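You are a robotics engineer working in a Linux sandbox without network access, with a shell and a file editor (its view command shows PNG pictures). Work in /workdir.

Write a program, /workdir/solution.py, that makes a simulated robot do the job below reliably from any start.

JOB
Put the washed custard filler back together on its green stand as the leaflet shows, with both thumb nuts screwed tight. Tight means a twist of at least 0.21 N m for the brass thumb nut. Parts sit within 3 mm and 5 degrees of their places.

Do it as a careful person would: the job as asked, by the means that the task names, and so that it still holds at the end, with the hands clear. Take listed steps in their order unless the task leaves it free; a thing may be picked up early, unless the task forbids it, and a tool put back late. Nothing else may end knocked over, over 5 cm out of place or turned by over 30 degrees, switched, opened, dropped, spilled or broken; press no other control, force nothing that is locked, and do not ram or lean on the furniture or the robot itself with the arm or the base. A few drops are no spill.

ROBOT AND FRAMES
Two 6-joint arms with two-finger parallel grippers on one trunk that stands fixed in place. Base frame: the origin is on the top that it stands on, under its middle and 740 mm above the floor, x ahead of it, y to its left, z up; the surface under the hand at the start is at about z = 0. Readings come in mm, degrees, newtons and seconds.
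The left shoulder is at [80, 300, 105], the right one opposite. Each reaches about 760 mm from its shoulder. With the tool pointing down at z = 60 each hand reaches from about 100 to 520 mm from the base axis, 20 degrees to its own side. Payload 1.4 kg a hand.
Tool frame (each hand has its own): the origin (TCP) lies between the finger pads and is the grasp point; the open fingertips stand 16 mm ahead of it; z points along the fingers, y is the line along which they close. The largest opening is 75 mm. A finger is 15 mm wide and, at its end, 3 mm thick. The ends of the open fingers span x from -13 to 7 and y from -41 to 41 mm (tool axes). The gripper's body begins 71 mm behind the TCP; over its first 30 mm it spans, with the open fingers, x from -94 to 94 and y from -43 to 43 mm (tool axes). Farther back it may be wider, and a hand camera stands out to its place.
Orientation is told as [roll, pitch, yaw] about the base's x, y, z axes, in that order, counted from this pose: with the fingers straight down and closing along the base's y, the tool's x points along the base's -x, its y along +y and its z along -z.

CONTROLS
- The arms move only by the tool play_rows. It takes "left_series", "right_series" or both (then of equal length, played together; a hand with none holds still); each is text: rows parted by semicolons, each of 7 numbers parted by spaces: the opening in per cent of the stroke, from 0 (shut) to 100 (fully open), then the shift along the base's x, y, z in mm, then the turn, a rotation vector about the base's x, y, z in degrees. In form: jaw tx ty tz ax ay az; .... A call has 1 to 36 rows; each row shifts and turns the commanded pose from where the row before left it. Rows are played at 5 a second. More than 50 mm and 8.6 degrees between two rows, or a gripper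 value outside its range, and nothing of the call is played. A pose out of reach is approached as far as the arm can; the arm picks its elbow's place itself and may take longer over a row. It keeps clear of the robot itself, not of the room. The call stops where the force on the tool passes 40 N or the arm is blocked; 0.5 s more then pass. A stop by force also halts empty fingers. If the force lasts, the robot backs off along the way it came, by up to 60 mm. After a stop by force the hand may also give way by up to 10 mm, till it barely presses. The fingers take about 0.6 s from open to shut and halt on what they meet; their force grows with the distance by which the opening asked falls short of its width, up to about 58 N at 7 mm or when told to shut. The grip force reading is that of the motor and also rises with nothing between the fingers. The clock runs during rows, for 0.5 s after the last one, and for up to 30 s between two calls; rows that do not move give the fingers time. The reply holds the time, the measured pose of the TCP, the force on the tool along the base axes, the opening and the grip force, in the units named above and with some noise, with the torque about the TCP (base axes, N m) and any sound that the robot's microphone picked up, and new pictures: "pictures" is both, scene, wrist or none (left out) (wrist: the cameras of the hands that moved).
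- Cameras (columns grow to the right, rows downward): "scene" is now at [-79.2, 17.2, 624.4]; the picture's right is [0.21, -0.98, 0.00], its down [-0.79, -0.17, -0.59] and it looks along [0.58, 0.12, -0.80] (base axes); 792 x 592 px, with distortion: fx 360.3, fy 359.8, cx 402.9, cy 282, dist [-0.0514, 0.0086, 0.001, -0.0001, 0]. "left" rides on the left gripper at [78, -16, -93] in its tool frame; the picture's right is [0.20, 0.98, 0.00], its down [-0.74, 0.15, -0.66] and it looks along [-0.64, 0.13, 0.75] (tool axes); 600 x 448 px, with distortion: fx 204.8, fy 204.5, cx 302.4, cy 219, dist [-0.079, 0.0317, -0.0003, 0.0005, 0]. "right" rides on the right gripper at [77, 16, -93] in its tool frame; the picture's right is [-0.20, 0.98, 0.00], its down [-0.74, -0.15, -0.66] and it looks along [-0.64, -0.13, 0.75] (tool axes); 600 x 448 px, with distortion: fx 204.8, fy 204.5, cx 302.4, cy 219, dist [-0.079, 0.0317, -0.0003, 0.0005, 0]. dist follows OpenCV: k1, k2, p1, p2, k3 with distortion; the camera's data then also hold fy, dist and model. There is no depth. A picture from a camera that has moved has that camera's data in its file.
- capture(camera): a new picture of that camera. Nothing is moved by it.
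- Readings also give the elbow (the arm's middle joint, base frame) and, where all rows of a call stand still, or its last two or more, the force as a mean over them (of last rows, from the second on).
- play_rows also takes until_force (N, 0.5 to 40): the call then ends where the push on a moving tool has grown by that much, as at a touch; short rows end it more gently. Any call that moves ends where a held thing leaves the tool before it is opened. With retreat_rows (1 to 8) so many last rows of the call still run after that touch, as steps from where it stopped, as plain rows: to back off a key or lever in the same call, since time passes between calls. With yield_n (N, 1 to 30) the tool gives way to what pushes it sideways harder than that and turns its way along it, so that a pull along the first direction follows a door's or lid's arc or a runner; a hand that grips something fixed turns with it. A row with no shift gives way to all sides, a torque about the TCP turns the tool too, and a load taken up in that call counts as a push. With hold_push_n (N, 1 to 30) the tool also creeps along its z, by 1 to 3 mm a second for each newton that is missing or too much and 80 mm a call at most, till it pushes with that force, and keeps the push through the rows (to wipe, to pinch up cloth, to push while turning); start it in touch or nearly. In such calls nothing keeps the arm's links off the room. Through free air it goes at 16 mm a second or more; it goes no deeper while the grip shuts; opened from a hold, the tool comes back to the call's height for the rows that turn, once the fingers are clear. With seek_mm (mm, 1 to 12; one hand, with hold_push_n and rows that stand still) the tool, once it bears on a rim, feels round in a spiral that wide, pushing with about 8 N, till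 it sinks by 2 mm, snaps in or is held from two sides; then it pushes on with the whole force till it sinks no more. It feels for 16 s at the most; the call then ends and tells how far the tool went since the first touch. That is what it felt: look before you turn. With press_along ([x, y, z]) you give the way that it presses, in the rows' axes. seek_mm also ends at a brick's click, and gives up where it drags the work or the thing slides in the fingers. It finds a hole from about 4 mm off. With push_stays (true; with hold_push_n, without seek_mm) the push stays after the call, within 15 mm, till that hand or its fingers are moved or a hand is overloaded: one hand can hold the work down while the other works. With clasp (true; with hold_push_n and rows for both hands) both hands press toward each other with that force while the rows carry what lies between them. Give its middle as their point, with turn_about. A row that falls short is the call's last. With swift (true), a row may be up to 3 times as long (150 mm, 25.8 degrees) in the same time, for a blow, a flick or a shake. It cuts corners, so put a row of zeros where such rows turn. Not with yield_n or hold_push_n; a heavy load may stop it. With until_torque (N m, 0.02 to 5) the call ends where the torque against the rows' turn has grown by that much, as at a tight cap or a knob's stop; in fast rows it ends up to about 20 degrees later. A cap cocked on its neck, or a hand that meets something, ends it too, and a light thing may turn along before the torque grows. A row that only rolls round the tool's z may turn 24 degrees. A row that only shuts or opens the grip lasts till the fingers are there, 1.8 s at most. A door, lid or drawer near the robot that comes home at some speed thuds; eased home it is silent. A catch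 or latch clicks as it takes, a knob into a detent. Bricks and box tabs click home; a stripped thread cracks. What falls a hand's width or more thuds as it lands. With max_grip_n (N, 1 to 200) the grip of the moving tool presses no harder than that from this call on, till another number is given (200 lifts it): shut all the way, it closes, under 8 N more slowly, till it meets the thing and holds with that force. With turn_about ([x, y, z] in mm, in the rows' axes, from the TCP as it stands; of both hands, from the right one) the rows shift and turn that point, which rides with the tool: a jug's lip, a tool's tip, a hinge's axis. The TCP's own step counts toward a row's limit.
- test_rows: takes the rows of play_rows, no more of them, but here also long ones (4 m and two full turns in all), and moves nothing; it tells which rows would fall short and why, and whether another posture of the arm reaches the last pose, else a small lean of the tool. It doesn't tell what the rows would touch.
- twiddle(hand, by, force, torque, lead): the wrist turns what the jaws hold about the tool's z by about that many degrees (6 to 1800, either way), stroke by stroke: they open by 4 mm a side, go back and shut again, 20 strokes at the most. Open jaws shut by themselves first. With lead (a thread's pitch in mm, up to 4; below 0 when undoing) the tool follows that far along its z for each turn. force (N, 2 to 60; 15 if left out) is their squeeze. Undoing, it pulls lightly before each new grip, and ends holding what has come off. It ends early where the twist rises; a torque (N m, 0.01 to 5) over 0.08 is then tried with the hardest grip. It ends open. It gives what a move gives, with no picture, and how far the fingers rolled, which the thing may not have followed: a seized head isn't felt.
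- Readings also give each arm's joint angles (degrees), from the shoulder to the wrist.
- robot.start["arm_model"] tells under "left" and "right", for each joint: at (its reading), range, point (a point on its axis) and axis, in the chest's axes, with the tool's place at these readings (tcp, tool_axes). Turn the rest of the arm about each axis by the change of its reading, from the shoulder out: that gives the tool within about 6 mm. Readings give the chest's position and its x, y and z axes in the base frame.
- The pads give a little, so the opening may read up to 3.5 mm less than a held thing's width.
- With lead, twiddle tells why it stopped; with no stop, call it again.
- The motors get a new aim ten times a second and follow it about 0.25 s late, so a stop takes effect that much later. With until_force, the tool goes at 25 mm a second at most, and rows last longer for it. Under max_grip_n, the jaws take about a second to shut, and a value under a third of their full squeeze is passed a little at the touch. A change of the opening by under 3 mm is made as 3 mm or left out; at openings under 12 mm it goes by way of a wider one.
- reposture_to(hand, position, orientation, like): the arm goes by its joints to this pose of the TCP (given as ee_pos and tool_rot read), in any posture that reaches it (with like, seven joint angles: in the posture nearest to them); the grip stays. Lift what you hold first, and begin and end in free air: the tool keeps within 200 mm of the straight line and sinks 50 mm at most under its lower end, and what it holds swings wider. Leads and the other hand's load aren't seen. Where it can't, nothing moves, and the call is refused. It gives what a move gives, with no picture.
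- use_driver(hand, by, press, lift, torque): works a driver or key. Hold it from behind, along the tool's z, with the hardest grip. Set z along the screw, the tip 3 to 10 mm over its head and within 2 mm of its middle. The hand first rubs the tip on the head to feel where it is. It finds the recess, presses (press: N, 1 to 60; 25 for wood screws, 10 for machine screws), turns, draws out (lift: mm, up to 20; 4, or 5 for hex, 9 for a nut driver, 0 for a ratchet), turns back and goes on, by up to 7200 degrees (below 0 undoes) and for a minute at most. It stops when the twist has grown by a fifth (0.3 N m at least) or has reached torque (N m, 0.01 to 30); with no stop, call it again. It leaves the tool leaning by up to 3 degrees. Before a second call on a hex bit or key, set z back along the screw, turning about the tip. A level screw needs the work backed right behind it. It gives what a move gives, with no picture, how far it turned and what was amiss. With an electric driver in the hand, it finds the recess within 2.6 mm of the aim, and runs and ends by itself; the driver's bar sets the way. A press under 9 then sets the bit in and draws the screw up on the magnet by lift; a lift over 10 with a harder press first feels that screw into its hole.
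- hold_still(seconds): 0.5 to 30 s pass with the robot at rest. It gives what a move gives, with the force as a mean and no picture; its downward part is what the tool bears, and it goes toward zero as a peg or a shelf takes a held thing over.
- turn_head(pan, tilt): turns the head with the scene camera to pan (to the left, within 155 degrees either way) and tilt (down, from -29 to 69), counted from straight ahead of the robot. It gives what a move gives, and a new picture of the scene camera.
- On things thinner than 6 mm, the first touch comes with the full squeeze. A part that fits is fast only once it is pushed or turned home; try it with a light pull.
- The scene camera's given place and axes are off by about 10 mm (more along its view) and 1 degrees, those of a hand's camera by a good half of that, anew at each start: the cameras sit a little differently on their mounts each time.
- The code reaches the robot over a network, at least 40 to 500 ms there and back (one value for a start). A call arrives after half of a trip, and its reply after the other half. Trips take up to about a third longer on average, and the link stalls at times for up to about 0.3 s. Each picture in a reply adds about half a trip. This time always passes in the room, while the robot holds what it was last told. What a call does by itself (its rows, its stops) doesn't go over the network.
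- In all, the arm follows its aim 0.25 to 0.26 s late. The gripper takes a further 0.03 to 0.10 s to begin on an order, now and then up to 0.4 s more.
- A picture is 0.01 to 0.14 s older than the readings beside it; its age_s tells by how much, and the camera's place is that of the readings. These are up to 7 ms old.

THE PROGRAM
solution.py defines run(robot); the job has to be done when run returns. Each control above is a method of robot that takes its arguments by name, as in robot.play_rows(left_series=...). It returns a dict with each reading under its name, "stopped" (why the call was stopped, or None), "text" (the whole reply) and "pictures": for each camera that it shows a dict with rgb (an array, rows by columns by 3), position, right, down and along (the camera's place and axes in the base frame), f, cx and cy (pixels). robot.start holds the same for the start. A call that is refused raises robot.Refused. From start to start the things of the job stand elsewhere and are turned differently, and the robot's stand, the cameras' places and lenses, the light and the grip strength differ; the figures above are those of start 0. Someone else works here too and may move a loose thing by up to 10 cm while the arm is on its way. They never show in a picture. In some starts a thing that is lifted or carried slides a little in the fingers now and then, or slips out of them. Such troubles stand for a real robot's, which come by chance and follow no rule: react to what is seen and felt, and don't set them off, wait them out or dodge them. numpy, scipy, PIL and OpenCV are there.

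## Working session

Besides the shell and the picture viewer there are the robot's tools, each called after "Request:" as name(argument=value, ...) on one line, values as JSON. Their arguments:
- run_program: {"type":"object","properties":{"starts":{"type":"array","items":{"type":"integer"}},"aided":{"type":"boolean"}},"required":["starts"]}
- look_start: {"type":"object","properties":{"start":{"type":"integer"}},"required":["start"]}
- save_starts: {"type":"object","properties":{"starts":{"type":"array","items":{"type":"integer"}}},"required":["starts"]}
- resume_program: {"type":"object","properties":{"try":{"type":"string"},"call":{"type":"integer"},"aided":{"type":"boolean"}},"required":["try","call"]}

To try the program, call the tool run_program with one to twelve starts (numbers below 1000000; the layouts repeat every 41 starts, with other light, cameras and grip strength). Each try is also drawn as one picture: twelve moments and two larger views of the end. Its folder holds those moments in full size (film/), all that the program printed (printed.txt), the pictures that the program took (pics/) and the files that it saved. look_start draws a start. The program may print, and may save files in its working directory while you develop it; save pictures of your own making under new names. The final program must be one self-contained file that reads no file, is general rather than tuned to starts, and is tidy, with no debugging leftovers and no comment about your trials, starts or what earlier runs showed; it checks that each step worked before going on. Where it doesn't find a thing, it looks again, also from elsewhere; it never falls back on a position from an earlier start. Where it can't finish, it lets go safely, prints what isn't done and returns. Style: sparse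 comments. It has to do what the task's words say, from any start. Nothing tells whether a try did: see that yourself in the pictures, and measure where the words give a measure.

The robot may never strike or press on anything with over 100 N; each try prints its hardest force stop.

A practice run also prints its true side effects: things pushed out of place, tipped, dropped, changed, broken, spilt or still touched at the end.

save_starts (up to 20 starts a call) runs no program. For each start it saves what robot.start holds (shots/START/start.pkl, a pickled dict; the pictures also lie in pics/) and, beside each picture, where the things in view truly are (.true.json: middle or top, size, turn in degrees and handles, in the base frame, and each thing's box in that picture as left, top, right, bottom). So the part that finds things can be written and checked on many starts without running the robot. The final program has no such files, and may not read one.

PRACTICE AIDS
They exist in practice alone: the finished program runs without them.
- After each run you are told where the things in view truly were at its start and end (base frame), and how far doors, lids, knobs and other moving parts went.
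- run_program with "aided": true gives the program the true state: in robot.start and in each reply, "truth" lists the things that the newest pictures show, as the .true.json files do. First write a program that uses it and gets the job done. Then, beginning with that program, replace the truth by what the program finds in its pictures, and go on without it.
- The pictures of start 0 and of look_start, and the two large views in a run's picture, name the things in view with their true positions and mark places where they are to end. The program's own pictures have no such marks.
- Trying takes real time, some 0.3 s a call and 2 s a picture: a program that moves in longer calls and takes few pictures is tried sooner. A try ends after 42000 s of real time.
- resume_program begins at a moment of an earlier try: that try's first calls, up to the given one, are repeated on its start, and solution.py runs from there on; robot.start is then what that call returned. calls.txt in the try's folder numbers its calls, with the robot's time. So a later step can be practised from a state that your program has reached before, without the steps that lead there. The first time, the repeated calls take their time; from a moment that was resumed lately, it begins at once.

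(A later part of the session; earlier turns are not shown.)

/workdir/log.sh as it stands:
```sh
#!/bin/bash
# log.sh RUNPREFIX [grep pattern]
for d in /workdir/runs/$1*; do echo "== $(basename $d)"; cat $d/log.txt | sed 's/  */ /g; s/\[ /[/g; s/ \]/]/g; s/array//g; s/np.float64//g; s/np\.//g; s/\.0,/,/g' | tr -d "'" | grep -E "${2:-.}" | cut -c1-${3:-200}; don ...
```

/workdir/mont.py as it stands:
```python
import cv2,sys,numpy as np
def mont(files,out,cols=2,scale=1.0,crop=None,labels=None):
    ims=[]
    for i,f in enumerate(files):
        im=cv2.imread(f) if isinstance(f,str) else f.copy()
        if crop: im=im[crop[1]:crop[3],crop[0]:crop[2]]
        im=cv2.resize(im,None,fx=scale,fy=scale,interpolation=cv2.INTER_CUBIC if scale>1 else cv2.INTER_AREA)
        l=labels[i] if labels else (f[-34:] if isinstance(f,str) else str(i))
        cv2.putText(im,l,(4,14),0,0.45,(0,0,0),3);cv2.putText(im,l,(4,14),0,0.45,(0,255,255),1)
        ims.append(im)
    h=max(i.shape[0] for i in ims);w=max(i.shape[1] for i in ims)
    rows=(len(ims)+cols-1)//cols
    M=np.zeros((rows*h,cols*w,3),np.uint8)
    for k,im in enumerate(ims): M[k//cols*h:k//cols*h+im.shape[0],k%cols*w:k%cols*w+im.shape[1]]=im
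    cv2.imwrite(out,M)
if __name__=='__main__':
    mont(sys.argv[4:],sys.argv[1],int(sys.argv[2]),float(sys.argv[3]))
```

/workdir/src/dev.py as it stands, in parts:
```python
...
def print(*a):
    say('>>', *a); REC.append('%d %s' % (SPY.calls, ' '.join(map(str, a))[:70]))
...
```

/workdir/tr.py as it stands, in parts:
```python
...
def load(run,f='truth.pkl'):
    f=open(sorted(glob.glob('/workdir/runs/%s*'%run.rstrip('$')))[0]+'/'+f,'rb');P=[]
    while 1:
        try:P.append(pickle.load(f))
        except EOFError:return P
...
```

```bash
cd /workdir; ./log.sh 054_start5 '^\S+ \S+ \S+ [^q]' 130
```

```text
== 054_start5
[3 12s p1] scan head [gasket, plate, rack, bar, valve, piston, barrel, nut, nozzle] -> [] 6.4s
[17 85s p12] scan head [gasket, plate, rack, bar, valve, piston, barrel, nut, nozzle] -> [] 6.3s
[17 85s p12] parts [(gasket, 304, -411, 17, 1.5), (plate, 395, -412, 16, 1.4), (rack, 328, 199, -1, 1.5), (bar, 540, -428, 2, 1.7)
[17 85s p12] checkpoint ready
[24 114s p14] pick (gasket, right, [304, -411, 17.0], 0/-11)
[31 138s p18] enter (gasket, ([0.7, 0.7, 0.]))
[37 162s p21] lower [-0.2 0.5 85.5]
[40 166s p22] on_seat (gasket, 0, 0.7)
[40 166s p22] checkpoint gasket
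[49 195s p24] pick (nozzle, left, [174, 212, 0.0], 17)
[52 209s p25] enter (nozzle, ([0.2, -0.3, -0.]))
[53 210s p25] lower [0.6 75. 73.1]
[56 215s p26] on_seat (nozzle, 76, 0.2)
[64 238s p29] pick (nozzle, left, [274, 321, 0.0], 23)
[67 253s p30] enter (nozzle, ([-0.1, 0. , 0.]))
[68 254s p30] lower [-0.2 0.5 73.5]
[71 258s p31] on_seat (nozzle, 0, 16.0)
[88 288s p32] push True
[91 293s p33] on_seat (nozzle, 0, 0.7)
[98 312s p35] pick (nozzle, left, [525, 110, 1.0], 38)
[101 325s p36] enter (nozzle, ([-0.1, 0.2, 0.]))
[102 326s p36] lower [0.2 -74.3 73.4]
[105 330s p37] on_seat (nozzle, -76, 0.1)
[105 330s p37] checkpoint nozzle
[113 353s p39] pick (valve, left, [297, 199, 24.0], 17)
[116 365s p40] enter (valve, ([-0. , -0.1, 0.]))
[117 366s p40] lower [0.1 76.1 87.]
[120 371s p41] on_seat (valve, 76, -1.1)
[128 396s p43] pick (valve, right, [297, 129, 25.0], 17)
[132 410s p44] enter (valve, ([0. , -0.1, -0.]))
[133 412s p44] lower [-0.1 -75.9 86.1]
[136 416s p45] on_seat (valve, -76, 0.7)
[145 441s p47] pick (valve, left, [298, 270, 24.0], 24)
[148 454s p48] enter (valve, ([0. , -0.1, -0.]))
[149 456s p48] lower [0.6 -0.2 88.4]
[152 460s p49] on_seat (valve, 0, 0.8)
[152 460s p49] checkpoint valve
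[162 492s p51] pick (barrel, right, [163, -3, -0.0], 10)
[165 504s p52] enter (barrel, ([-0.2, -0.1, 0.]))
[166 505s p52] lower [-0.9 -75.7 84.1]
[169 510s p53] on_seat (barrel, -76, 0.1)
[178 536s p55] pick (barrel, left, [457, 262, 0.0], 17)
[181 548s p56] enter (barrel, ([0.2, 0.4, -0.]))
[182 549s p56] lower [0.2 77. 84.1]
[185 554s p57] on_seat (barrel, 76, 0.0)
[192 574s p59] pick (barrel, left, [342, 360, 0.0], 24)
[195 590s p60] enter (barrel, ([-0.3, -0. , 0.]))
[196 591s p60] lower [-0.8 0.1 84.6]
[199 597s p61] on_seat (barrel, 0, 0.6)
[199 597s p61] checkpoint barrel
[207 628s p63] pick (plate, right, [394, -411, 16.0], -17/0)
[214 654s p67] enter (plate, ([0.3, 0.3, -0.]))
[216 666s p69] lower [0.1 0.6 146.9]
[219 670s p70] on_seat (plate, 0, -0.0)
[219 670s p70] checkpoint plate
[226 692s p72] pick (nut, right, [160, -75, -1.0], 17)
[229 703s p73] enter (nut, ([0.4, -0.2, 0.]))
[229 703s p73] lower [0.9 -122.3 160.7]
[232 708s p74] on_seat (nut, -122, 0.0)
[240 732s p76] pick (nut, left, [501, -9, -1.0], 24)
[243 743s p77] enter (nut, ([0.3, -0. , -0.]))
[244 744s p77] lower [0.4 122. 160.1]
[247 748s p78] on_seat (nut, 122, 0.1)
[300 904s p79] run_down (False_, left, int64(120), 31, (152.46))
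[302 908s p80] on_seat (nut, 122, 0.9)
[363 1095s p81] run_down (True, right, int64(120), 17, (151.97))
[365 1098s p82] on_seat (nut, -122, -0.2)
[418 1166s p84] tighten 193
[420 1170s p85] on_seat (nut, 122, -0.3)
[426 1182s p86] tighten 2
[428 1186s p87] on_seat (nut, -122, -0.0)
[439 1205s p89] tighten 14
[441 1208s p90] on_seat (nut, 122, -0.1)
[441 1208s p90] checkpoint nut
[448 1228s p92] pick (piston, right, [494, -151, -1.0], 24)
[451 1239s p93] enter (piston, ([0., -0., -0.]))
[460 1253s p93] push True
[463 1258s p94] on_seat (piston, -76, -1.2)
[470 1277s p96] pick (piston, right, [494, -287, -1.0], 31)
[474 1292s p97] enter (piston, ([0.1, 0.2, -0.]))
[478 1298s p97] push True
[481 1303s p98] on_seat (piston, 76, -0.9)
[488 1322s p100] pick (piston, right, [231, -250, -1.0], 24)
[492 1336s p101] enter (piston, ([-0. , 0.1, -0.]))
[502 1351s p101] push True
[505 1357s p102] on_seat (piston, 0, -0.1)
[505 1357s p102] checkpoint piston
[513 1381s p104] pick (bar, right, [535, -422, 11.0], 38/-45)
[518 1399s p108] enter (bar, ([-0.4, -0.1, -0.]))
[521 1403s p108] push True
[524 1408s p109] on_seat (bar, 0, -1.2)
[524 1408s p109] checkpoint bar
[525 1414s p109] >> The filler is together and both nuts are tight.
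```

```bash
cd /workdir && for s in 8 19 22; do ./log.sh 054_start$s '.' 170 | sed -n '/checkpoint piston/,$p' | head -34; done
```

```text
[613 1532s p115] checkpoint piston
[622 1558s p117] !! play_rows stopped in row 9 (right hand): the held thing left the tool; the commanded pose is now the measured one {}
[622 1558s p117] >> the bar is not in the fingers
[626 1564s p118] adopt bar [558. -464. 13.] lean 2 match 1.94
[626 1564s p118] scan hand [bar] -> [] 0.5s
[636 1588s p121] pick (bar, right, [559, -463, 3.0], 45/30)
[641 1605s p125] enter (bar, ([0.7, 0.5, -0.1]))
[646 1613s p125] push True
[649 1618s p126] q bar True [0.77 0.46 1.]
[649 1618s p126] on_seat (bar, 0, 0.5)
[649 1618s p126] checkpoint bar
[650 1622s p126] >> The filler is together and both nuts are tight.
[542 1378s p113] checkpoint piston
[550 1400s p115] pick (bar, right, [456, -288, 15.0], -140/45f)
[563 1444s p123] enter (bar, ([-0.3, -0.1, -0.2]))
[565 1447s p123] push True
[567 1449s p123] >> a straight move is out of reach
[570 1452s p124] q bar False [-0.05 0.1 0.62]
[571 1458s p125] !! play_rows None {heard: thud}
[571 1458s p125] q bar False [0.08 -0. 1.]
[572 1462s p126] q bar False [0.3 0. 1.]
[572 1462s p126] on_seat (bar, 0, None)
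[572 1462s p126] >> the bar is not in its place
[574 1464s p127] adopt bar [450. -5. 6.] lean 1 match 1.81
[574 1464s p127] scan hand [bar] -> [] 1.6s
[584 1496s p130] pick (bar, left, [450, -5, -0.0], 35/0)
[590 1516s p134] enter (bar, ([-0.6, -0.1, -0.]))
[595 1523s p134] push True
[598 1528s p135] q bar True [0.8 0.92 0.93]
[598 1528s p135] on_seat (bar, 0, -0.0)
[598 1528s p135] checkpoint bar
[599 1533s p135] >> The filler is together and both nuts are tight.
[547 1481s p117] checkpoint piston
[554 1504s p119] >> the bar is not in the fingers
[559 1512s p120] adopt bar [533. -158. 11.] lean 1 match 1.85
[559 1512s p120] scan hand [bar] -> [] 0.7s
[560 1518s p121] gauge True [0.75 0.23 0.61] jump [-0.39 2.86 4.78 0.66 0.15 0.11] stand [373.23 203.28] 2.14
[562 1524s p122] gauge True [0.69 0.06 0.69] jump [3.06 -0.63 -0.77 -0.15 -0.16 -0.18] stand [373.24 203.15] 2.2
[566 1533s p122] pick (bar, right, [535, -155, -0.0], 45/57)
[592 1616s p139] enter (bar, ([-0.3, 1.5, 0.1]))
[601 1631s p139] !! play_rows stopped in row 4 (right hand): the arm was blocked; the commanded pose is now the measured one {}
[601 1631s p139] push False
[604 1636s p140] q bar False [0.26 0.14 1.]
[605 1642s p141] !! play_rows None {heard: thud}
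[605 1642s p141] q bar False [0.07 -0. 0.92]
[607 1652s p142] q bar False [-0.07 -0. 1.]
[607 1652s p142] on_seat (bar, 0, None)
[607 1652s p142] >> the bar is not in its place
[609 1654s p143] adopt bar [297. 50. 10.] lean 1 match 1.88
[609 1654s p143] scan hand [bar] -> [] 1.7s
[620 1698s p145] pick (bar, left, [297, 50, -0.0], 35/-45)
[666 1837s p176] >> the bar does not go in
[712 1967s p207] >> the bar does not go in
[761 2104s p238] >> the bar does not go in
[811 2244s p269] >> the bar does not go in
[861 2383s p300] >> the bar does not go in
[909 2517s p331] >> the bar does not go in
[923 2555s p339] Traceback (most recent call last):
 File "solution.py", line 2273, in whole
 try: _run(SPY)
 ~~~~^^^^^
 File "solution.py", line 2102, in run
 job.fill(kind)
 ~~~~~~~~^^^^^^
 File "solution.py", line 2265, in fi
 if s.free(kind) or kind == nut and not s.clamped: _fi(s, kind); checkpoint(s, kind)
```

View /workdir/runs/054_start22/film.png

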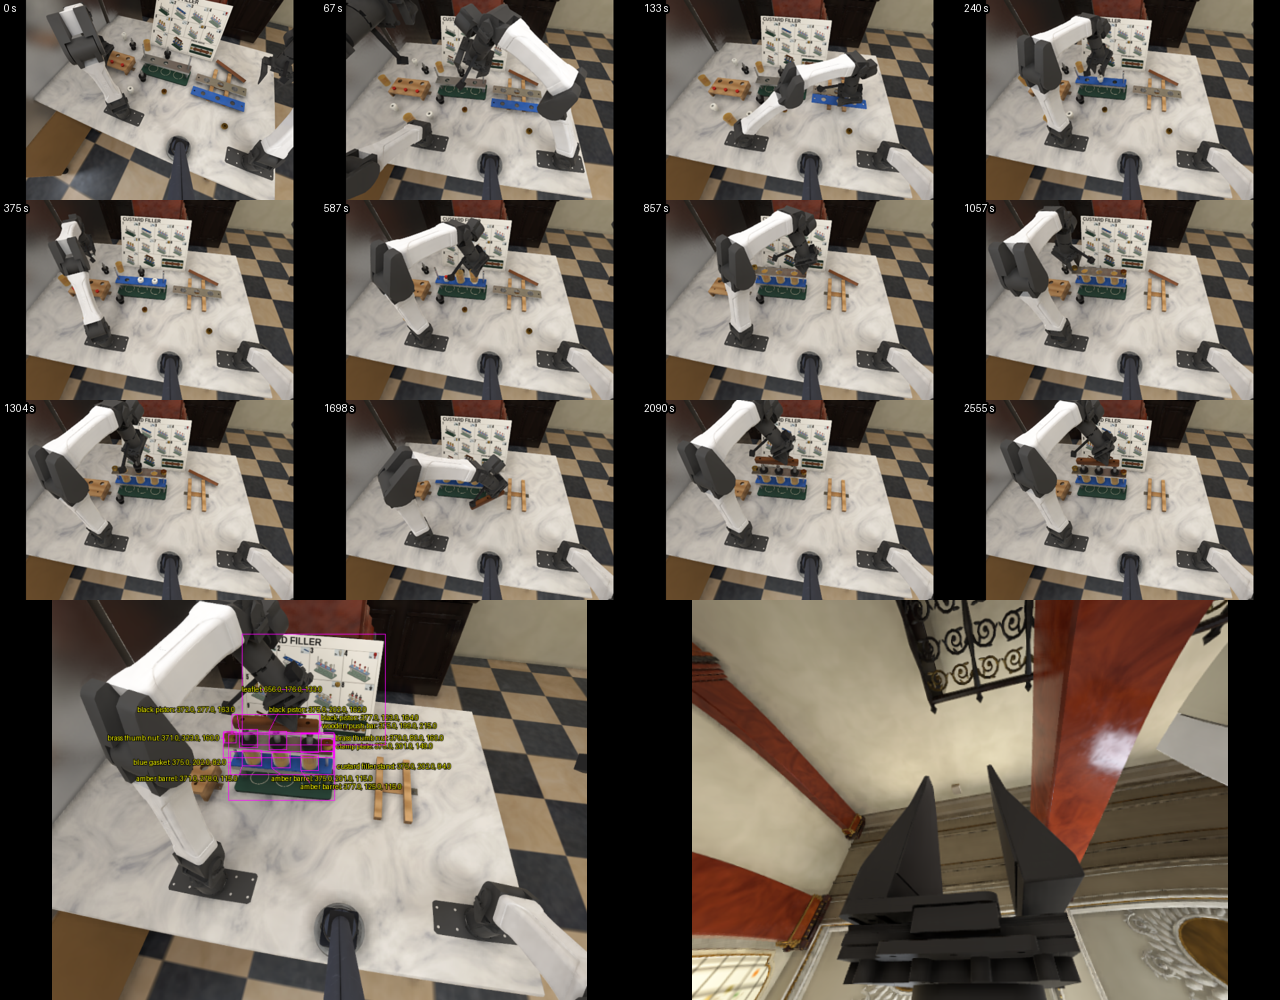

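```bash
cd /workdir && cat tr.py | head -20; ./log.sh 054_start22 '.' 150 | sed -n '/checkpoint nut/,/checkpoint piston/p'; cat > /tmp/pt.py <<'E'
import pickle,sys,glob
def loads(f):
    with open(f,'rb') as h:
        while 1:
            try: yield pickle.load(h)
            except EOFError: return
for d in sorted(glob.glob('/workdir/runs/'+sys.argv[1]+'*')):
    seen={}
    for c,p,T in loads(d+'/truth.pkl'):
        for t in T:
            if sys.argv[2] in t['name'] and float(sys.argv[3])<t['centre'][2]<float(sys.argv[4]):
                seen.setdefault((*[round(v) for v in t['centre']],t['tilt']),c)
    print(d[-9:],' '.join('%d:%s'%(c,str(k).replace(' ','')) for k,c in seen.items()))
E
cp /tmp/pt.py pt.py; python pt.py 054 piston 150 175
```

```text
import pickle,sys,numpy as np,glob
def load(run,f='truth.pkl'):
    f=open(sorted(glob.glob('/workdir/runs/%s*'%run.rstrip('$')))[0]+'/'+f,'rb');P=[]
    while 1:
        try:P.append(pickle.load(f))
        except EOFError:return P
if __name__=='__main__':
    # tr.py RUN name from to : true place in the stand's frame (foot) of things whose place changes
    run,name,a,b=sys.argv[1:5];S=None;seen=set();last=-1
    for c,p,T in load(run):
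        for t in T:
            if 'stand' in t['name']: S=t
        for t in T:
            k=(t['name'],*t['centre'],t['tilt'])
            if name in t['name'] and k not in seen:
                seen.add(k)
                if int(a)<=c<=int(b):
                    y=np.radians(S['yaw']+90);d=np.subtract(t['centre'],S['centre'])
                    print(c,'p%d'%p,t['name'].split()[-1],[int(v) for v in t['centre']],'rel %.0f %.0f'%(d[0]*np.cos(y)+d[1]*np.sin(y),-d[0]*np.sin(y)+d[1]*np.cos(y)),'yaw %.0f tilt %.0f'%(t['yaw'],t['tilt']))
[462 1273s p101] checkpoint nut
[470 1296s p103] pick (piston, left, [480, 473, -1.0], 24)
[476 1317s p105] enter (piston, ([0.5, -0.2, 0.]))
[486 1333s p105] push True
[489 1339s p106] q piston True [0.76 0.76 0.67]
[489 1339s p106] on_seat (piston, 0, -0.5)
[497 1362s p108] pick (piston, left, [489, 238, -2.0], 24)
[503 1384s p110] enter (piston, ([0.6, -0.3, 0.]))
[512 1397s p110] push False
[515 1404s p111] q piston True [0.75 0.67 0.77]
[515 1404s p111] on_seat (piston, 76, 18.1)
[522 1419s p112] push True
[525 1425s p113] q piston True [0.75 0.74 0.69]
[525 1425s p113] on_seat (piston, 76, -0.8)
[532 1447s p115] pick (piston, left, [275, 299, -2.0], 24)
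[536 1463s p116] enter (piston, ([0.3, 0.1, 0.]))
[544 1475s p116] push True
[547 1481s p117] q piston True [0.73 0.66 0.66]
[547 1481s p117] on_seat (piston, -76, -0.8)
[547 1481s p117] checkpoint piston
54_start1 
4_start13 
4_start17 486:(360,-107,171,1) 487:(360,-107,163,0) 488:(359,-107,163,0) 504:(364,-182,169,1) 505:(363,-182,163,0) 507:(363,-182,163,1) 508:(364,-182,163,0) 510:(364,-182,162,0) 522:(358,-107,163,0) 522:(363,-183,162,0) 536:(355,-31,163,1) 553:(363,-183,163,0)
4_start19 494:(298,-38,166,0) 495:(298,-38,163,1) 496:(298,-38,163,0) 498:(298,-38,162,0) 519:(293,39,169,0) 520:(293,39,162,0) 537:(302,-114,170,1) 538:(302,-114,163,0) 539:(301,-114,163,0) 541:(302,-114,162,0) 560:(303,-114,163,0) 561:(303,-114,162,0) 563:(303,-113,163,0) 564:(303,-113,163,1) 565:(303,-114,163,1) 569:(304,-115,164,5) 571:(302,-113,162,0) 591:(298,-37,162,0)
54_start2 
4_start22 483:(374,202,171,0) 484:(374,202,167,0) 485:(374,202,163,1) 486:(375,202,163,1) 487:(375,202,163,0) 520:(371,278,173,1) 521:(371,278,163,1) 522:(371,278,163,0) 524:(371,278,162,0) 540:(377,126,174,0) 541:(377,127,169,0) 542:(376,127,167,1) 543:(376,127,163,0) 544:(377,126,163,0) 546:(377,126,162,0) 573:(377,127,162,0) 593:(377,126,163,1) 596:(375,202,162,0) 596:(376,126,163,1) 598:(376,125,163,2) 600:(376,124,163,4) 601:(376,124,164,4) 605:(373,124,165,6) 635:(373,123,164,6) 642:(374,123,164,6) 647:(372,277,163,2) 650:(371,277,163,1) 656:(372,277,163,1) 665:(375,123,164,6) 691:(375,123,164,5) 693:(375,122,164,6) 696:(375,122,164,5) 711:(376,122,164,5) 807:(372,278,163,0) 835:(377,122,164,5) 899:(377,122,164,4) 905:(377,123,164,4) 908:(372,278,163,1)
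4_start36 
54_start5 456:(371,-156,170,0) 457:(371,-156,165,0) 458:(371,-156,164,0) 459:(371,-156,162,0) 460:(371,-156,163,0) 476:(353,-4,165,1) 477:(352,-5,162,0) 499:(362,-80,171,0) 500:(362,-81,166,0) 501:(361,-81,163,0) 502:(362,-80,162,0) 519:(352,-5,163,1)
54_start6 452:(364,201,174,0) 453:(364,201,170,0) 454:(364,201,163,0) 455:(365,201,162,0) 475:(364,277,172,1) 476:(364,277,168,1) 477:(364,277,166,1) 478:(364,277,163,0) 494:(365,125,170,1) 495:(365,125,162,0) 496:(365,125,163,0)
54_start8 551:(352,-152,172,1) 552:(352,-152,167,0) 553:(352,-152,163,1) 554:(352,-151,162,0) 556:(352,-152,162,0) 575:(276,-159,171,0) 576:(276,-159,167,1) 577:(276,-159,163,1) 579:(276,-159,163,0) 604:(201,-166,172,1) 605:(201,-166,171,1) 606:(201,-167,169,1) 607:(200,-166,167,1) 608:(201,-166,165,1) 609:(201,-166,164,1) 610:(201,-166,164,0) 612:(201,-166,163,0) 642:(201,-166,163,1)
```

```bash
cd /workdir && python tr.py 054_start22 bar 548 660 | cut -d' ' -f1,2,4- | tr '\n' ';'; echo; cat acc.py; python acc.py 054_start22 bar | head -40; ls runs/054_start22/o | grep -E '^(119|12|13|140)' | tr '\n' ' '
```

```text
552 p119 [524, -151, 9] rel 137 -358 yaw -119 tilt 0;553 p119 [526, -153, 9] rel 139 -360 yaw -122 tilt 0;554 p119 [534, -158, 9] rel 146 -365 yaw -125 tilt 0;566 p122 [537, -158, 49] rel 149 -365 yaw -125 tilt 0;567 p123 [312, 202, 228] rel -63 2 yaw -88 tilt 1;568 p124 [375, 199, 246] rel -0 -3 yaw -87 tilt 9;569 p124 [373, 198, 232] rel -2 -4 yaw -87 tilt 8;570 p125 [374, 197, 226] rel -1 -5 yaw -87 tilt 9;571 p126 [376, 199, 240] rel 1 -3 yaw -87 tilt 10;572 p126 [372, 197, 231] rel -3 -5 yaw -85 tilt 8;573 p127 [371, 197, 226] rel -4 -5 yaw -85 tilt 9;574 p128 [373, 200, 239] rel -2 -2 yaw -85 tilt 9;575 p128 [371, 197, 232] rel -4 -5 yaw -85 tilt 8;576 p129 [372, 197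, 226] rel -3 -5 yaw -85 tilt 9;577 p130 [374, 199, 238] rel -1 -3 yaw -85 tilt 10;578 p130 [372, 196, 233] rel -3 -6 yaw -85 tilt 9;579 p130 [370, 196, 235] rel -5 -6 yaw -85 tilt 8;581 p132 [373, 199, 238] rel -2 -3 yaw -85 tilt 10;582 p132 [370, 195, 231] rel -5 -7 yaw -85 tilt 8;584 p134 [373, 198, 239] rel -2 -4 yaw -85 tilt 10;585 p134 [372, 196, 231] rel -3 -6 yaw -85 tilt 8;586 p135 [371, 195, 225] rel -4 -7 yaw -85 tilt 9;587 p136 [372, 197, 238] rel -3 -5 yaw -85 tilt 9;588 p136 [373, 196, 233] rel -2 -6 yaw -85 tilt 8;589 p137 [373, 196, 226] rel -2 -6 yaw -85 tilt 9;590 p138 [374, 198, 237] rel -1 -4 yaw -85 tilt 9;591 p138 [372, 199, 233] rel -3 -3 yaw -85 tilt 8;592 p139 [371, 200, 220] rel -4 -2 yaw -85 tilt 8;593 p139 [371, 199, 215] rel -4 -3 yaw -85 tilt 8;594 p139 [371, 199, 215] rel -4 -3 yaw -85 tilt 9;596 p139 [370, 199, 215] rel -5 -3 yaw -85 tilt 11;597 p139 [371, 198, 215] rel -4 -4 yaw -85 tilt 11;598 p139 [370, 198, 215] rel -5 -4 yaw -85 tilt 11;599 p139 [371, 197, 215] rel -4 -5 yaw -86 tilt 11;600 p139 [371, 196, 214] rel -4 -6 yaw -86 tilt 12;601 p139 [372, 195, 214] rel -3 -7 yaw -86 tilt 12;605 p141 [298, 49, 9] rel -82 -150 yaw -52 tilt 180;619 p145 [299, 49, 9] rel -81 -150 yaw -51 tilt 180;620 p145 [302, 46, 52] rel -78 -153 yaw -51 tilt 180;621 p146 [310, 195, 229] rel -65 -5 yaw -87 tilt 178;622 p147 [441, 199, 229] rel 66 -5 yaw -88 tilt 171;623 p148 [373, 199, 230] rel -2 -3 yaw -88 tilt 175;624 p148 [373, 201, 220] rel -2 -1 yaw -88 tilt 177;625 p148 [374, 201, 220] rel -1 -1 yaw -88 tilt 176;626 p149 [375, 198, 216] rel -0 -4 yaw -88 tilt 177;627 p150 [375, 198, 226] rel -0 -4 yaw -88 tilt 176;628 p150 [375, 203, 220] rel 0 1 yaw -88 tilt 177;630 p152 [372, 198, 230] rel -3 -4 yaw -88 tilt 175;631 p152 [373, 202, 220] rel -2 0 yaw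 -88 tilt 176;632 p153 [376, 199, 216] rel 1 -3 yaw -88 tilt 177;633 p154 [375, 200, 229] rel -0 -2 yaw -88 tilt 175;635 p155 [374, 199, 216] rel -1 -3 yaw -88 tilt 177;636 p156 [374, 199, 228] rel -1 -3 yaw -88 tilt 175;637 p156 [374, 201, 219] rel -1 -1 yaw -88 tilt 176;639 p158 [375, 199, 226] rel -0 -3 yaw -88 tilt 175;640 p158 [375, 202, 219] rel 0 0 yaw -88 tilt 176;641 p159 [375, 199, 216] rel -0 -3 yaw -88 tilt 177;642 p160 [375, 200, 226] rel -0 -2 yaw -88 tilt 175;643 p160 [374, 203, 219] rel -1 1 yaw -88 tilt 176;645 p162 [374, 200, 229] rel -1 -2 yaw -88 tilt 174;646 p162 [373, 203, 221] rel -2 1 yaw -88 tilt 176;647 p163 [375, 199, 215] rel -0 -3 yaw -88 tilt 177;648 p164 [373, 199, 231] rel -2 -3 yaw -88 tilt 175;650 p165 [373, 199, 215] rel -2 -3 yaw -88 tilt 177;651 p166 [371, 199, 232] rel -4 -3 yaw -88 tilt 174;652 p166 [372, 203, 220] rel -3 1 yaw -88 tilt 176;653 p167 [372, 199, 216] rel -3 -3 yaw -88 tilt 177;654 p168 [369, 201, 227] rel -6 -1 yaw -88 tilt 175;655 p168 [374, 203, 220] rel -1 1 yaw -88 tilt 176;657 p170 [374, 200, 231] rel -1 -2 yaw -88 tilt 175;658 p170 [373, 203, 220] rel -2 1 yaw -87 tilt 176;660 p172 [373, 200, 227] rel -2 -2 yaw -88 tilt 175;
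import sys,glob,pickle,os
from tr import load
from lib import *
np.set_printoptions(precision=1,suppress=True,linewidth=200)
run,kind=sys.argv[1:3];a,b=(map(int,sys.argv[3:5]) if sys.argv[3:] else (0,9999))
d=sorted(glob.glob("/workdir/runs/%s*"%run))[0];ck=pickle.load(open(d+'/ck_gasket.pkl','rb'));c=Calibration();c.__dict__.update(ck['cal']);S=c.stand()
P={p['call']:p for p in load(run,'plays.pkl')};TS={};s=None
for n,p,T in load(run):
    s=next((t for t in T if 'stand' in t['name']),s);TS[n]=s
for f in sorted(glob.glob(d+'/v/*held_%s*'%kind)):
    v=pickle.load(open(f,'rb'));k=f.split('_')[-1][:-4]
    if not a<=v['call']<=b: continue
    X=apply(v['M'],SHAPES[k].centre);e=apply(inverse(S),X);s=TS[v['call']]
    ts=[t for t in v['truth'] if t['name'].endswith(k)]
    if not ts: continue
    t=min(ts,key=lambda t:length(t['centre']-X));r=S[:3,:3].T@(np.array(t['centre'])-[*s['centre'][:2],0]);p=P[v['call']]
    print(v['call'],os.path.basename(f)[:3],k,'est',e,'true',r,'err',e-r,'up',np.degrees((inverse(S)@v['M'])[:2,2]),t['tilt'],'G' if os.path.exists(d+'/o/'+os.path.basename(f)[:3]+'_stand.jpg') else '-','yaw %.1f'%heading(v['M'][:3,0]),t['yaw']+90)
179 059 barrel est [ -1.    1.4 155.2] true [ -1.   1. 155.] err [-0.1  0.3  0.2] up [ 0.5 -0. ] 0 G yaw -27.7 40.0
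194 063 barrel est [ -0.  -74.4 153. ] true [ -0.8 -75.  153. ] err [0.7 0.7 0. ] up [0.2 0.1] 0 G yaw -132.8 269.0
210 067 barrel est [ -1.2  77.8 153.5] true [ -1.2  77.1 154. ] err [-0.1  0.7 -0.5] up [-4.8  0.5] 5 G yaw -147.2 109.0
567 123 bar est [-62.    4.  213.3] true [-63.    2.3 228. ] err [  1.    1.7 -14.7] up [0.7 8.4] 1 G yaw -178.8 2.0
568 124 bar est [  3.8   0.  231.8] true [ -0.1  -3.  246. ] err [  3.9   3.  -14.2] up [-0.1  0. ] 9 - yaw -178.3 3.0
570 125 bar est [  2.7  -0.3 212.2] true [ -1.2  -5.  226. ] err [  3.9   4.7 -13.8] up [-0.6 -0.4] 9 - yaw -180.0 3.0
571 126 bar est [  5.3   1.5 226.2] true [  0.9  -3.  240. ] err [  4.4   4.5 -13.8] up [-1.2 -1. ] 10 - yaw 180.0 3.0
573 127 bar est [ -0.6   0.2 212.4] true [ -4.2  -4.8 226. ] err [  3.6   5.1 -13.6] up [ 0.1 -0.5] 9 - yaw -178.1 5.0
574 128 bar est [  2.3   2.3 225.2] true [ -2.1  -1.9 239. ] err [  4.4   4.2 -13.8] up [-0.5 -1. ] 9 - yaw -177.9 5.0
576 129 bar est [  1.4   0.  213.4] true [ -3.2  -4.9 226. ] err [  4.6   4.9 -12.6] up [-0.1 -0.7] 9 - yaw -178.3 5.0
577 130 bar est [  3.3   1.8 224.6] true [ -1.1  -3.  238. ] err [  4.4   4.8 -13.4] up [-1.3 -1.4] 10 - yaw -178.1 5.0
580 131 bar est [ -0.5   0.1 213. ] true [ -4.2  -4.8 226. ] err [  3.6   4.9 -13. ] up [-0.7 -0.8] 9 - yaw -177.9 5.0
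581 132 bar est [  1.6   1.7 224.8] true [ -2.1  -2.9 238. ] err [  3.7   4.6 -13.2] up [-1.5 -1.3] 10 - yaw -177.7 5.0
583 133 bar est [ -1.3   0.2 212.9] true [ -4.2  -4.8 226. ] err [  2.9   5.1 -13.1] up [-0.5 -0.5] 9 - yaw -177.6 5.0
584 134 bar est [  1.8   1.4 225.3] true [ -2.1  -3.9 239. ] err [  3.9   5.3 -13.7] up [-1.4 -1.3] 10 - yaw -177.9 5.0
586 135 bar est [ -1.1  -2.4 212.7] true [ -4.3  -6.8 225. ] err [  3.2   4.4 -12.3] up [ 0.2 -0.3] 9 - yaw -177.1 5.0
587 136 bar est [  1.6  -0.  224.8] true [ -3.2  -4.9 238. ] err [  4.8   4.9 -13.2] up [-1. -1.] 9 - yaw -177.5 5.0
589 137 bar est [  0.9  -1.  213. ] true [ -2.2  -5.9 226. ] err [  3.1   4.9 -13. ] up [-0.3 -0.4] 9 - yaw -178.2 5.0
590 138 bar est [  2.9   1.1 223.6] true [ -1.1  -4.  237. ] err [  4.    5.1 -13.4] up [-1.1 -1. ] 9 - yaw -177.9 5.0
592 139 bar est [ -1.1   2.2 207.4] true [ -4.1  -1.8 220. ] err [  3.    4.  -12.6] up [-0. -0.] 8 - yaw -177.6 5.0
621 146 bar est [-65.7  -5.3 228.2] true [-65.2  -4.6 229. ] err [-0.5 -0.7 -0.9] up [-1.7 -0.5] 178 - yaw 2.6 3.0
622 147 bar est [ 66.   -5.9 229.2] true [ 65.8  -5.4 229. ] err [ 0.2 -0.5  0.2] up [-9.3 -0.3] 171 G yaw 2.5 2.0
623 148 bar est [ -2.5  -2.9 230.1] true [ -2.1  -2.9 230. ] err [-0.4 -0.   0.1] up [-4.7 -0.3] 175 G yaw 2.1 2.0
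626 149 bar est [ -0.2  -4.2 216.5] true [ -0.1  -4.  216. ] err [-0.1 -0.2  0.5] up [-2.7  1. ] 177 G yaw 1.8 2.0
627 150 bar est [  0.2  -5.3 226.1] true [ -0.1  -4.  226. ] err [ 0.4 -1.3  0.1] up [-3.8  0.8] 176 G yaw 1.8 2.0
629 151 bar est [ -0.   -4.1 216. ] true [ -0.1  -4.  216. ] err [ 0.1 -0.1  0. ] up [-2.7  0.9] 177 - yaw 1.8 2.0
630 152 bar est [ -2.4  -4.9 229.9] true [ -3.1  -3.9 230. ] err [ 0.8 -1.  -0.1] up [-4.3  0.7] 175 G yaw 1.9 2.0
632 153 bar est [  1.   -3.  216.2] true [  0.9  -3.  216. ] err [0.1 0.1 0.2] up [-2.8  0.9] 177 - yaw 1.9 2.0
633 154 bar est [  0.4  -2.5 229.1] true [ -0.1  -2.  229. ] err [ 0.4 -0.5  0.1] up [-4.4  0.7] 175 G yaw 2.1 2.0
635 155 bar est [ -1.   -3.4 215.9] true [ -1.1  -3.  216. ] err [ 0.1 -0.4 -0.1] up [-2.8  0.9] 177 G yaw 1.7 2.0
636 156 bar est [ -0.2  -4.1 227.4] true [ -1.1  -3.  228. ] err [ 0.9 -1.1 -0.6] up [-4.3  0.8] 175 G yaw 1.8 2.0
638 157 bar est [  0.2  -4.2 215.8] true [ -0.1  -4.  216. ] err [ 0.4 -0.2 -0.2] up [-2.9  0.9] 177 - yaw 1.7 2.0
639 158 bar est [  0.6  -3.8 226.2] true [ -0.1  -3.  226. ] err [ 0.7 -0.8  0.2] up [-4.3  1.1] 175 - yaw 2.0 2.0
641 159 bar est [  0.3  -2.7 215.5] true [ -0.1  -3.  216. ] err [ 0.4  0.3 -0.5] up [-2.9  0.9] 177 - yaw 2.0 2.0
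642 160 bar est [  0.3  -2.8 225.8] true [ -0.1  -2.  226. ] err [ 0.3 -0.8 -0.2] up [-4.3  0.7] 175 G yaw 2.0 2.0
644 161 bar est [ -0.   -2.8 215.9] true [ -0.1  -3.  216. ] err [ 0.1  0.2 -0.1] up [-2.8  0.9] 177 - yaw 1.8 2.0
645 162 bar est [  0.1  -2.5 228.9] true [ -1.1  -2.  229. ] err [ 1.2 -0.6 -0.2] up [-5.5  1. ] 174 G yaw 1.8 2.0
647 163 bar est [  0.   -3.7 214.4] true [ -0.1  -3.  215. ] err [ 0.1 -0.7 -0.6] up [-2.4  1.6] 177 - yaw 1.8 2.0
648 164 bar est [ -1.1  -4.1 230.4] true [ -2.1  -2.9 231. ] err [ 1.  -1.2 -0.6] up [-4.7  1.8] 175 G yaw 2.0 2.0
650 165 bar est [ -1.9  -3.7 214.6] true [ -2.1  -2.9 215. ] err [ 0.2 -0.8 -0.4] up [-2.5  1.6] 177 G yaw 1.8 2.0
119_bar.jpg 120_scan.jpg 121_bar.jpg 121_stand.jpg 122_bar.jpg 122_stand.jpg 123_held.jpg 123_stand.jpg 124_held.jpg 125_held.jpg 126_held.jpg 127_held.jpg 128_held.jpg 129_held.jpg 130_held.jpg 131_held.jpg 132_held.jpg 133_held.jpg 134_held.jpg 135_held.jpg 136_held.jpg 137_held.jpg 138_held.jpg 139_held.jpg 140_seat.jpg Traceback (most recent call last):
  File "/workdir/acc.py", line 17, in <module>
    print(v['call'],os.path.basename(f)[:3],k,'est',e,'true',r,'err',e-r,'up',np.degrees((inverse(S)@v['M'])[:2,2]),t['tilt'],'G' if os.path.exists(d+'/o/'+os.path.basename(f)[:3]+'_stand.jpg') else '-','yaw %.1f'%heading(v['M'][:3,0]),t['yaw']+90)
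    ~~~~~^^^^^^^^^^^^^^^^^^^^^^^^^^^^^^^^^^^^^^^^^^^^^^^^^^^^^^^^^^^^^^^^^^^^^^^^^^^^^^^^^^^^^^^^^^^^^^^^^^^^^^^^^^^^^^^^^^^^^^^^^^^^^^^^^^^^^^^^^^^^^^^^^^^^^^^^^^^^^^^^^^^^^^^^^^^^^^^^^^^^^^^^^^^^^^^^^^^^^^^^^^^^^^^^^^^^^^^^^^^^^^^^^^^^^^^^^^^^^^^
BrokenPipeError: [Errno 32] Broken pipe
```

```bash
cd /workdir/runs/054_start22/o && python /workdir/mont.py /tmp/m.png 2 0.7 122_bar.jpg 123_held.jpg 124_held.jpg 148_held.jpg
```

```text
(no output)
```

View /tmp/m.png

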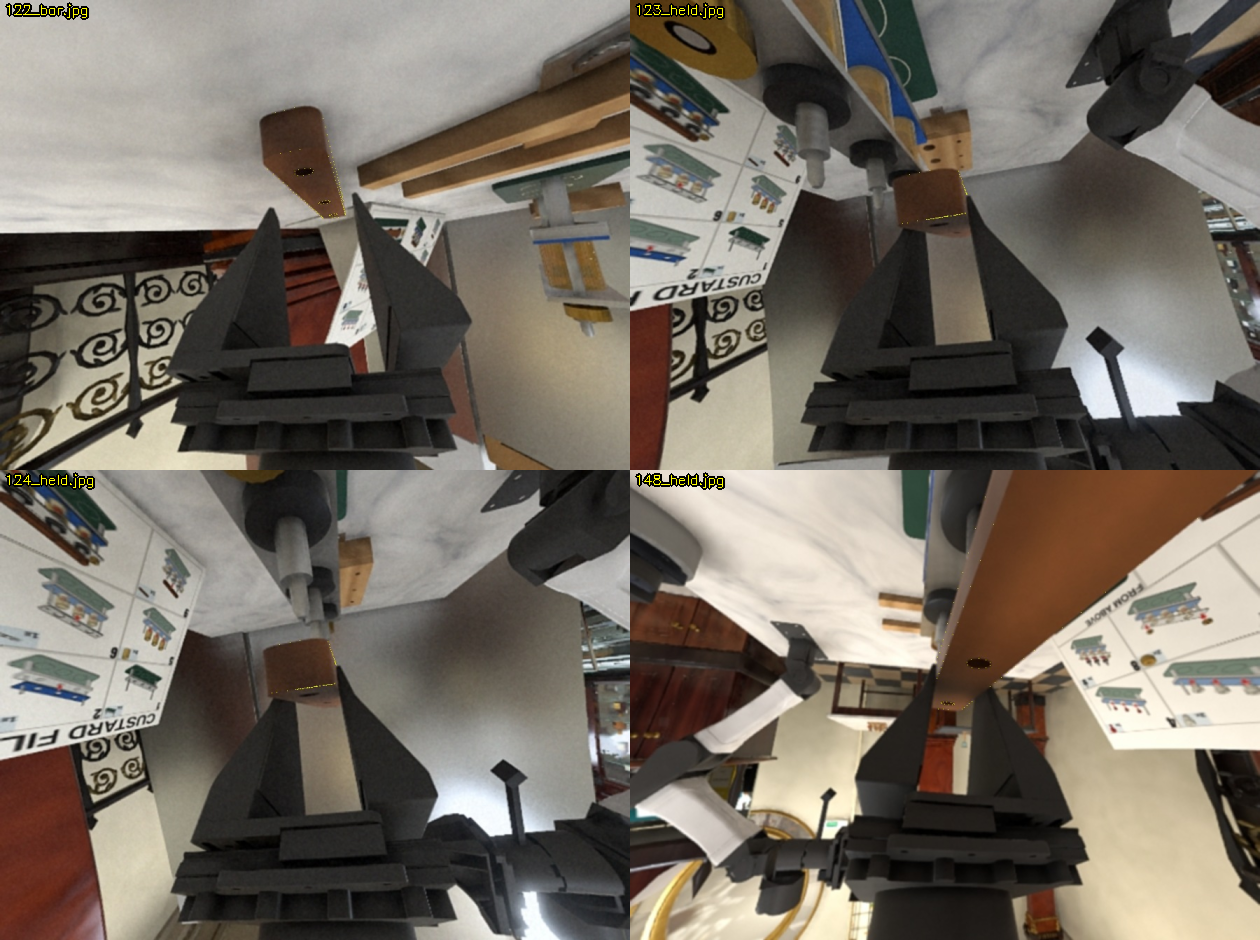

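```bash
cd /workdir && ./log.sh 054_start36 '^\S+ \S+ \S+ [^q]' 150 | sed -n '/checkpoint valve/,$p' | sed -n '9,40p'; ./log.sh 054_start1/ '>>|pick|put' 120 | head -8;  ./log.sh 054_start13 '>>|!!' 250 | head -5; ./log.sh 054_start6 '.' 150 | grep -B3 -A4 '>> the'; python - <<'E'
from tr import load
import numpy as np
for p in load('054_start19','plays.pkl'):
    if 563<=p['call']<=568: print(p['call'],p['q'].round(),p['foot'][:3,3].round())
E
```

```text
[186 566s p61] on_seat (barrel, 0, -0.2)
[187 573s p62] refine barrel False [0.01 0. 1.] at [490.34 601.49 -0.35] lean 0.6 jump [0. 0. 0. 0. 0. 0.]
[187 573s p62] refine barrel False [0.01 0. 1.] at [490.34 601.49 -0.35] lean 0.6 jump [0. 0. 0. 0. 0. 0.]
[187 573s p62] >> the barrel is not where it was
[189 575s p63] scan hand [barrel] -> [barrel] 0.0s
[191 582s p64] scan head [barrel] -> [barrel] 1.5s
[192 586s p65] scan head [barrel] -> [barrel] 1.4s
[193 589s p66] scan head [barrel] -> [barrel] 1.4s
[194 596s p67] scan hand [barrel] -> [barrel] 0.0s
[195 600s p68] scan hand [barrel] -> [barrel] 0.1s
[196 608s p69] scan hand [barrel] -> [barrel] 0.0s
[197 616s p70] adopt barrel [148. 294. 31.] lean 0 match 1.58
[197 616s p70] scan hand [barrel] -> [] 0.1s
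[197 616s p70] >> no room over the place
[198 618s p70] >> no way to bring the barrel
[200 638s p71] adopt barrel [147. 294. 32.] lean 0 match 1.59
[200 638s p71] scan hand [barrel] -> [] 0.1s
[200 638s p71] >> no way to bring the barrel
[202 658s p72] adopt barrel [148. 294. 32.] lean 0 match 1.57
[202 658s p72] scan hand [barrel] -> [] 0.1s
[202 658s p72] >> no way to bring the barrel
[204 677s p73] adopt barrel [148. 294. 31.] lean 0 match 1.58
[204 677s p73] scan hand [barrel] -> [] 0.1s
[204 677s p73] >> no way to bring the barrel
[206 698s p74] scan hand [barrel] -> [barrel] 0.1s
[208 706s p75] scan head [barrel] -> [barrel] 1.6s
[209 709s p76] scan head [barrel] -> [barrel] 1.6s
[210 713s p77] scan head [barrel] -> [barrel] 1.6s
[210 713s p77] >> the left hand has nowhere to look from
[210 713s p77] >> the left hand has nowhere to look from
[210 713s p77] >> the left hand has nowhere to look from
[210 713s p77] >> the left hand has nowhere to look from
== calls.txt
== ck_gasket.pkl
== ck_ready.pkl
== film
== film.png
== follow.pkl
== log.txt
== o
== 054_start13
[3 11s p1] >> the left hand has nowhere to look from
[3 11s p1] >> the left hand has nowhere to look from
[3 11s p1] >> the left hand has nowhere to look from
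[3 11s p1] >> the left hand has nowhere to look from
[86 297s p37] on_seat (nozzle, -76, 0.4)
[87 304s p38] refine nozzle False [0.01 0.27 1.] at [477.09 483.43 8.47] lean 74.4 jump [0. 0. 0. 0. 0. 0.]
[87 304s p38] refine nozzle False [0.01 0.27 1.] at [477.09 483.43 8.47] lean 74.4 jump [0. 0. 0. 0. 0. 0.]
[87 304s p38] >> the nozzle is not where it was
[89 306s p39] adopt nozzle [417. 434. 26.] lean 0 match 1.67
[89 306s p39] scan hand [nozzle] -> [] 0.9s
[96 324s p41] pick (nozzle, left, [417, 433, -1.0], 10)
[99 336s p42] enter (nozzle, ([-0. , 0.1, 0.]))
--
[173 528s p62] lower [-0.5 76.6 84.8]
[176 532s p63] q barrel True [0.69 0.8 0.87]
[176 532s p63] on_seat (barrel, 76, -0.2)
[177 538s p64] >> the barrel cannot be taken as planned
[185 556s p66] pick (barrel, left, [432, 598, 1.0], 17)
[188 569s p67] enter (barrel, ([-0.1, -0.1, -0.]))
[189 571s p67] lower [0.2 -76.3 85.2]
[192 576s p68] q barrel True [0.67 0.76 1.]
563 [ 80.  -5. 146. -53. 170.  91.] [ -0.   0. 199.]
564 [ 79.  -4. 147. -52. 170.  93.] [  0.   0. 189.]
565 [ 80.  -3. 147. -54. 170.  92.] [ -0.   0. 188.]
566 [ 79.  -3. 148. -56. 170.  91.] [ -0.   0. 188.]
567 [ 79.  -3. 148. -55. 170.  91.] [ -0.  -0. 186.]
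568 [ 79.  -3. 148. -55. 170.  91.] [  1.  44. 194.]cat: /workdir/runs/054_start1/calls.txt/log.txt: Not a directory
cat: /workdir/runs/054_start1/ck_gasket.pkl/log.txt: Not a directory
cat: /workdir/runs/054_start1/ck_ready.pkl/log.txt: Not a directory
cat: /workdir/runs/054_start1/film/log.txt: No such file or directory
cat: /workdir/runs/054_start1/film.png/log.txt: Not a directory
cat: /workdir/runs/054_start1/follow.pkl/log.txt: Not a directory
cat: /workdir/runs/054_start1/log.txt/log.txt: Not a directory
cat: /workdir/runs/054_start1/o/log.txt: No such file or directory
```

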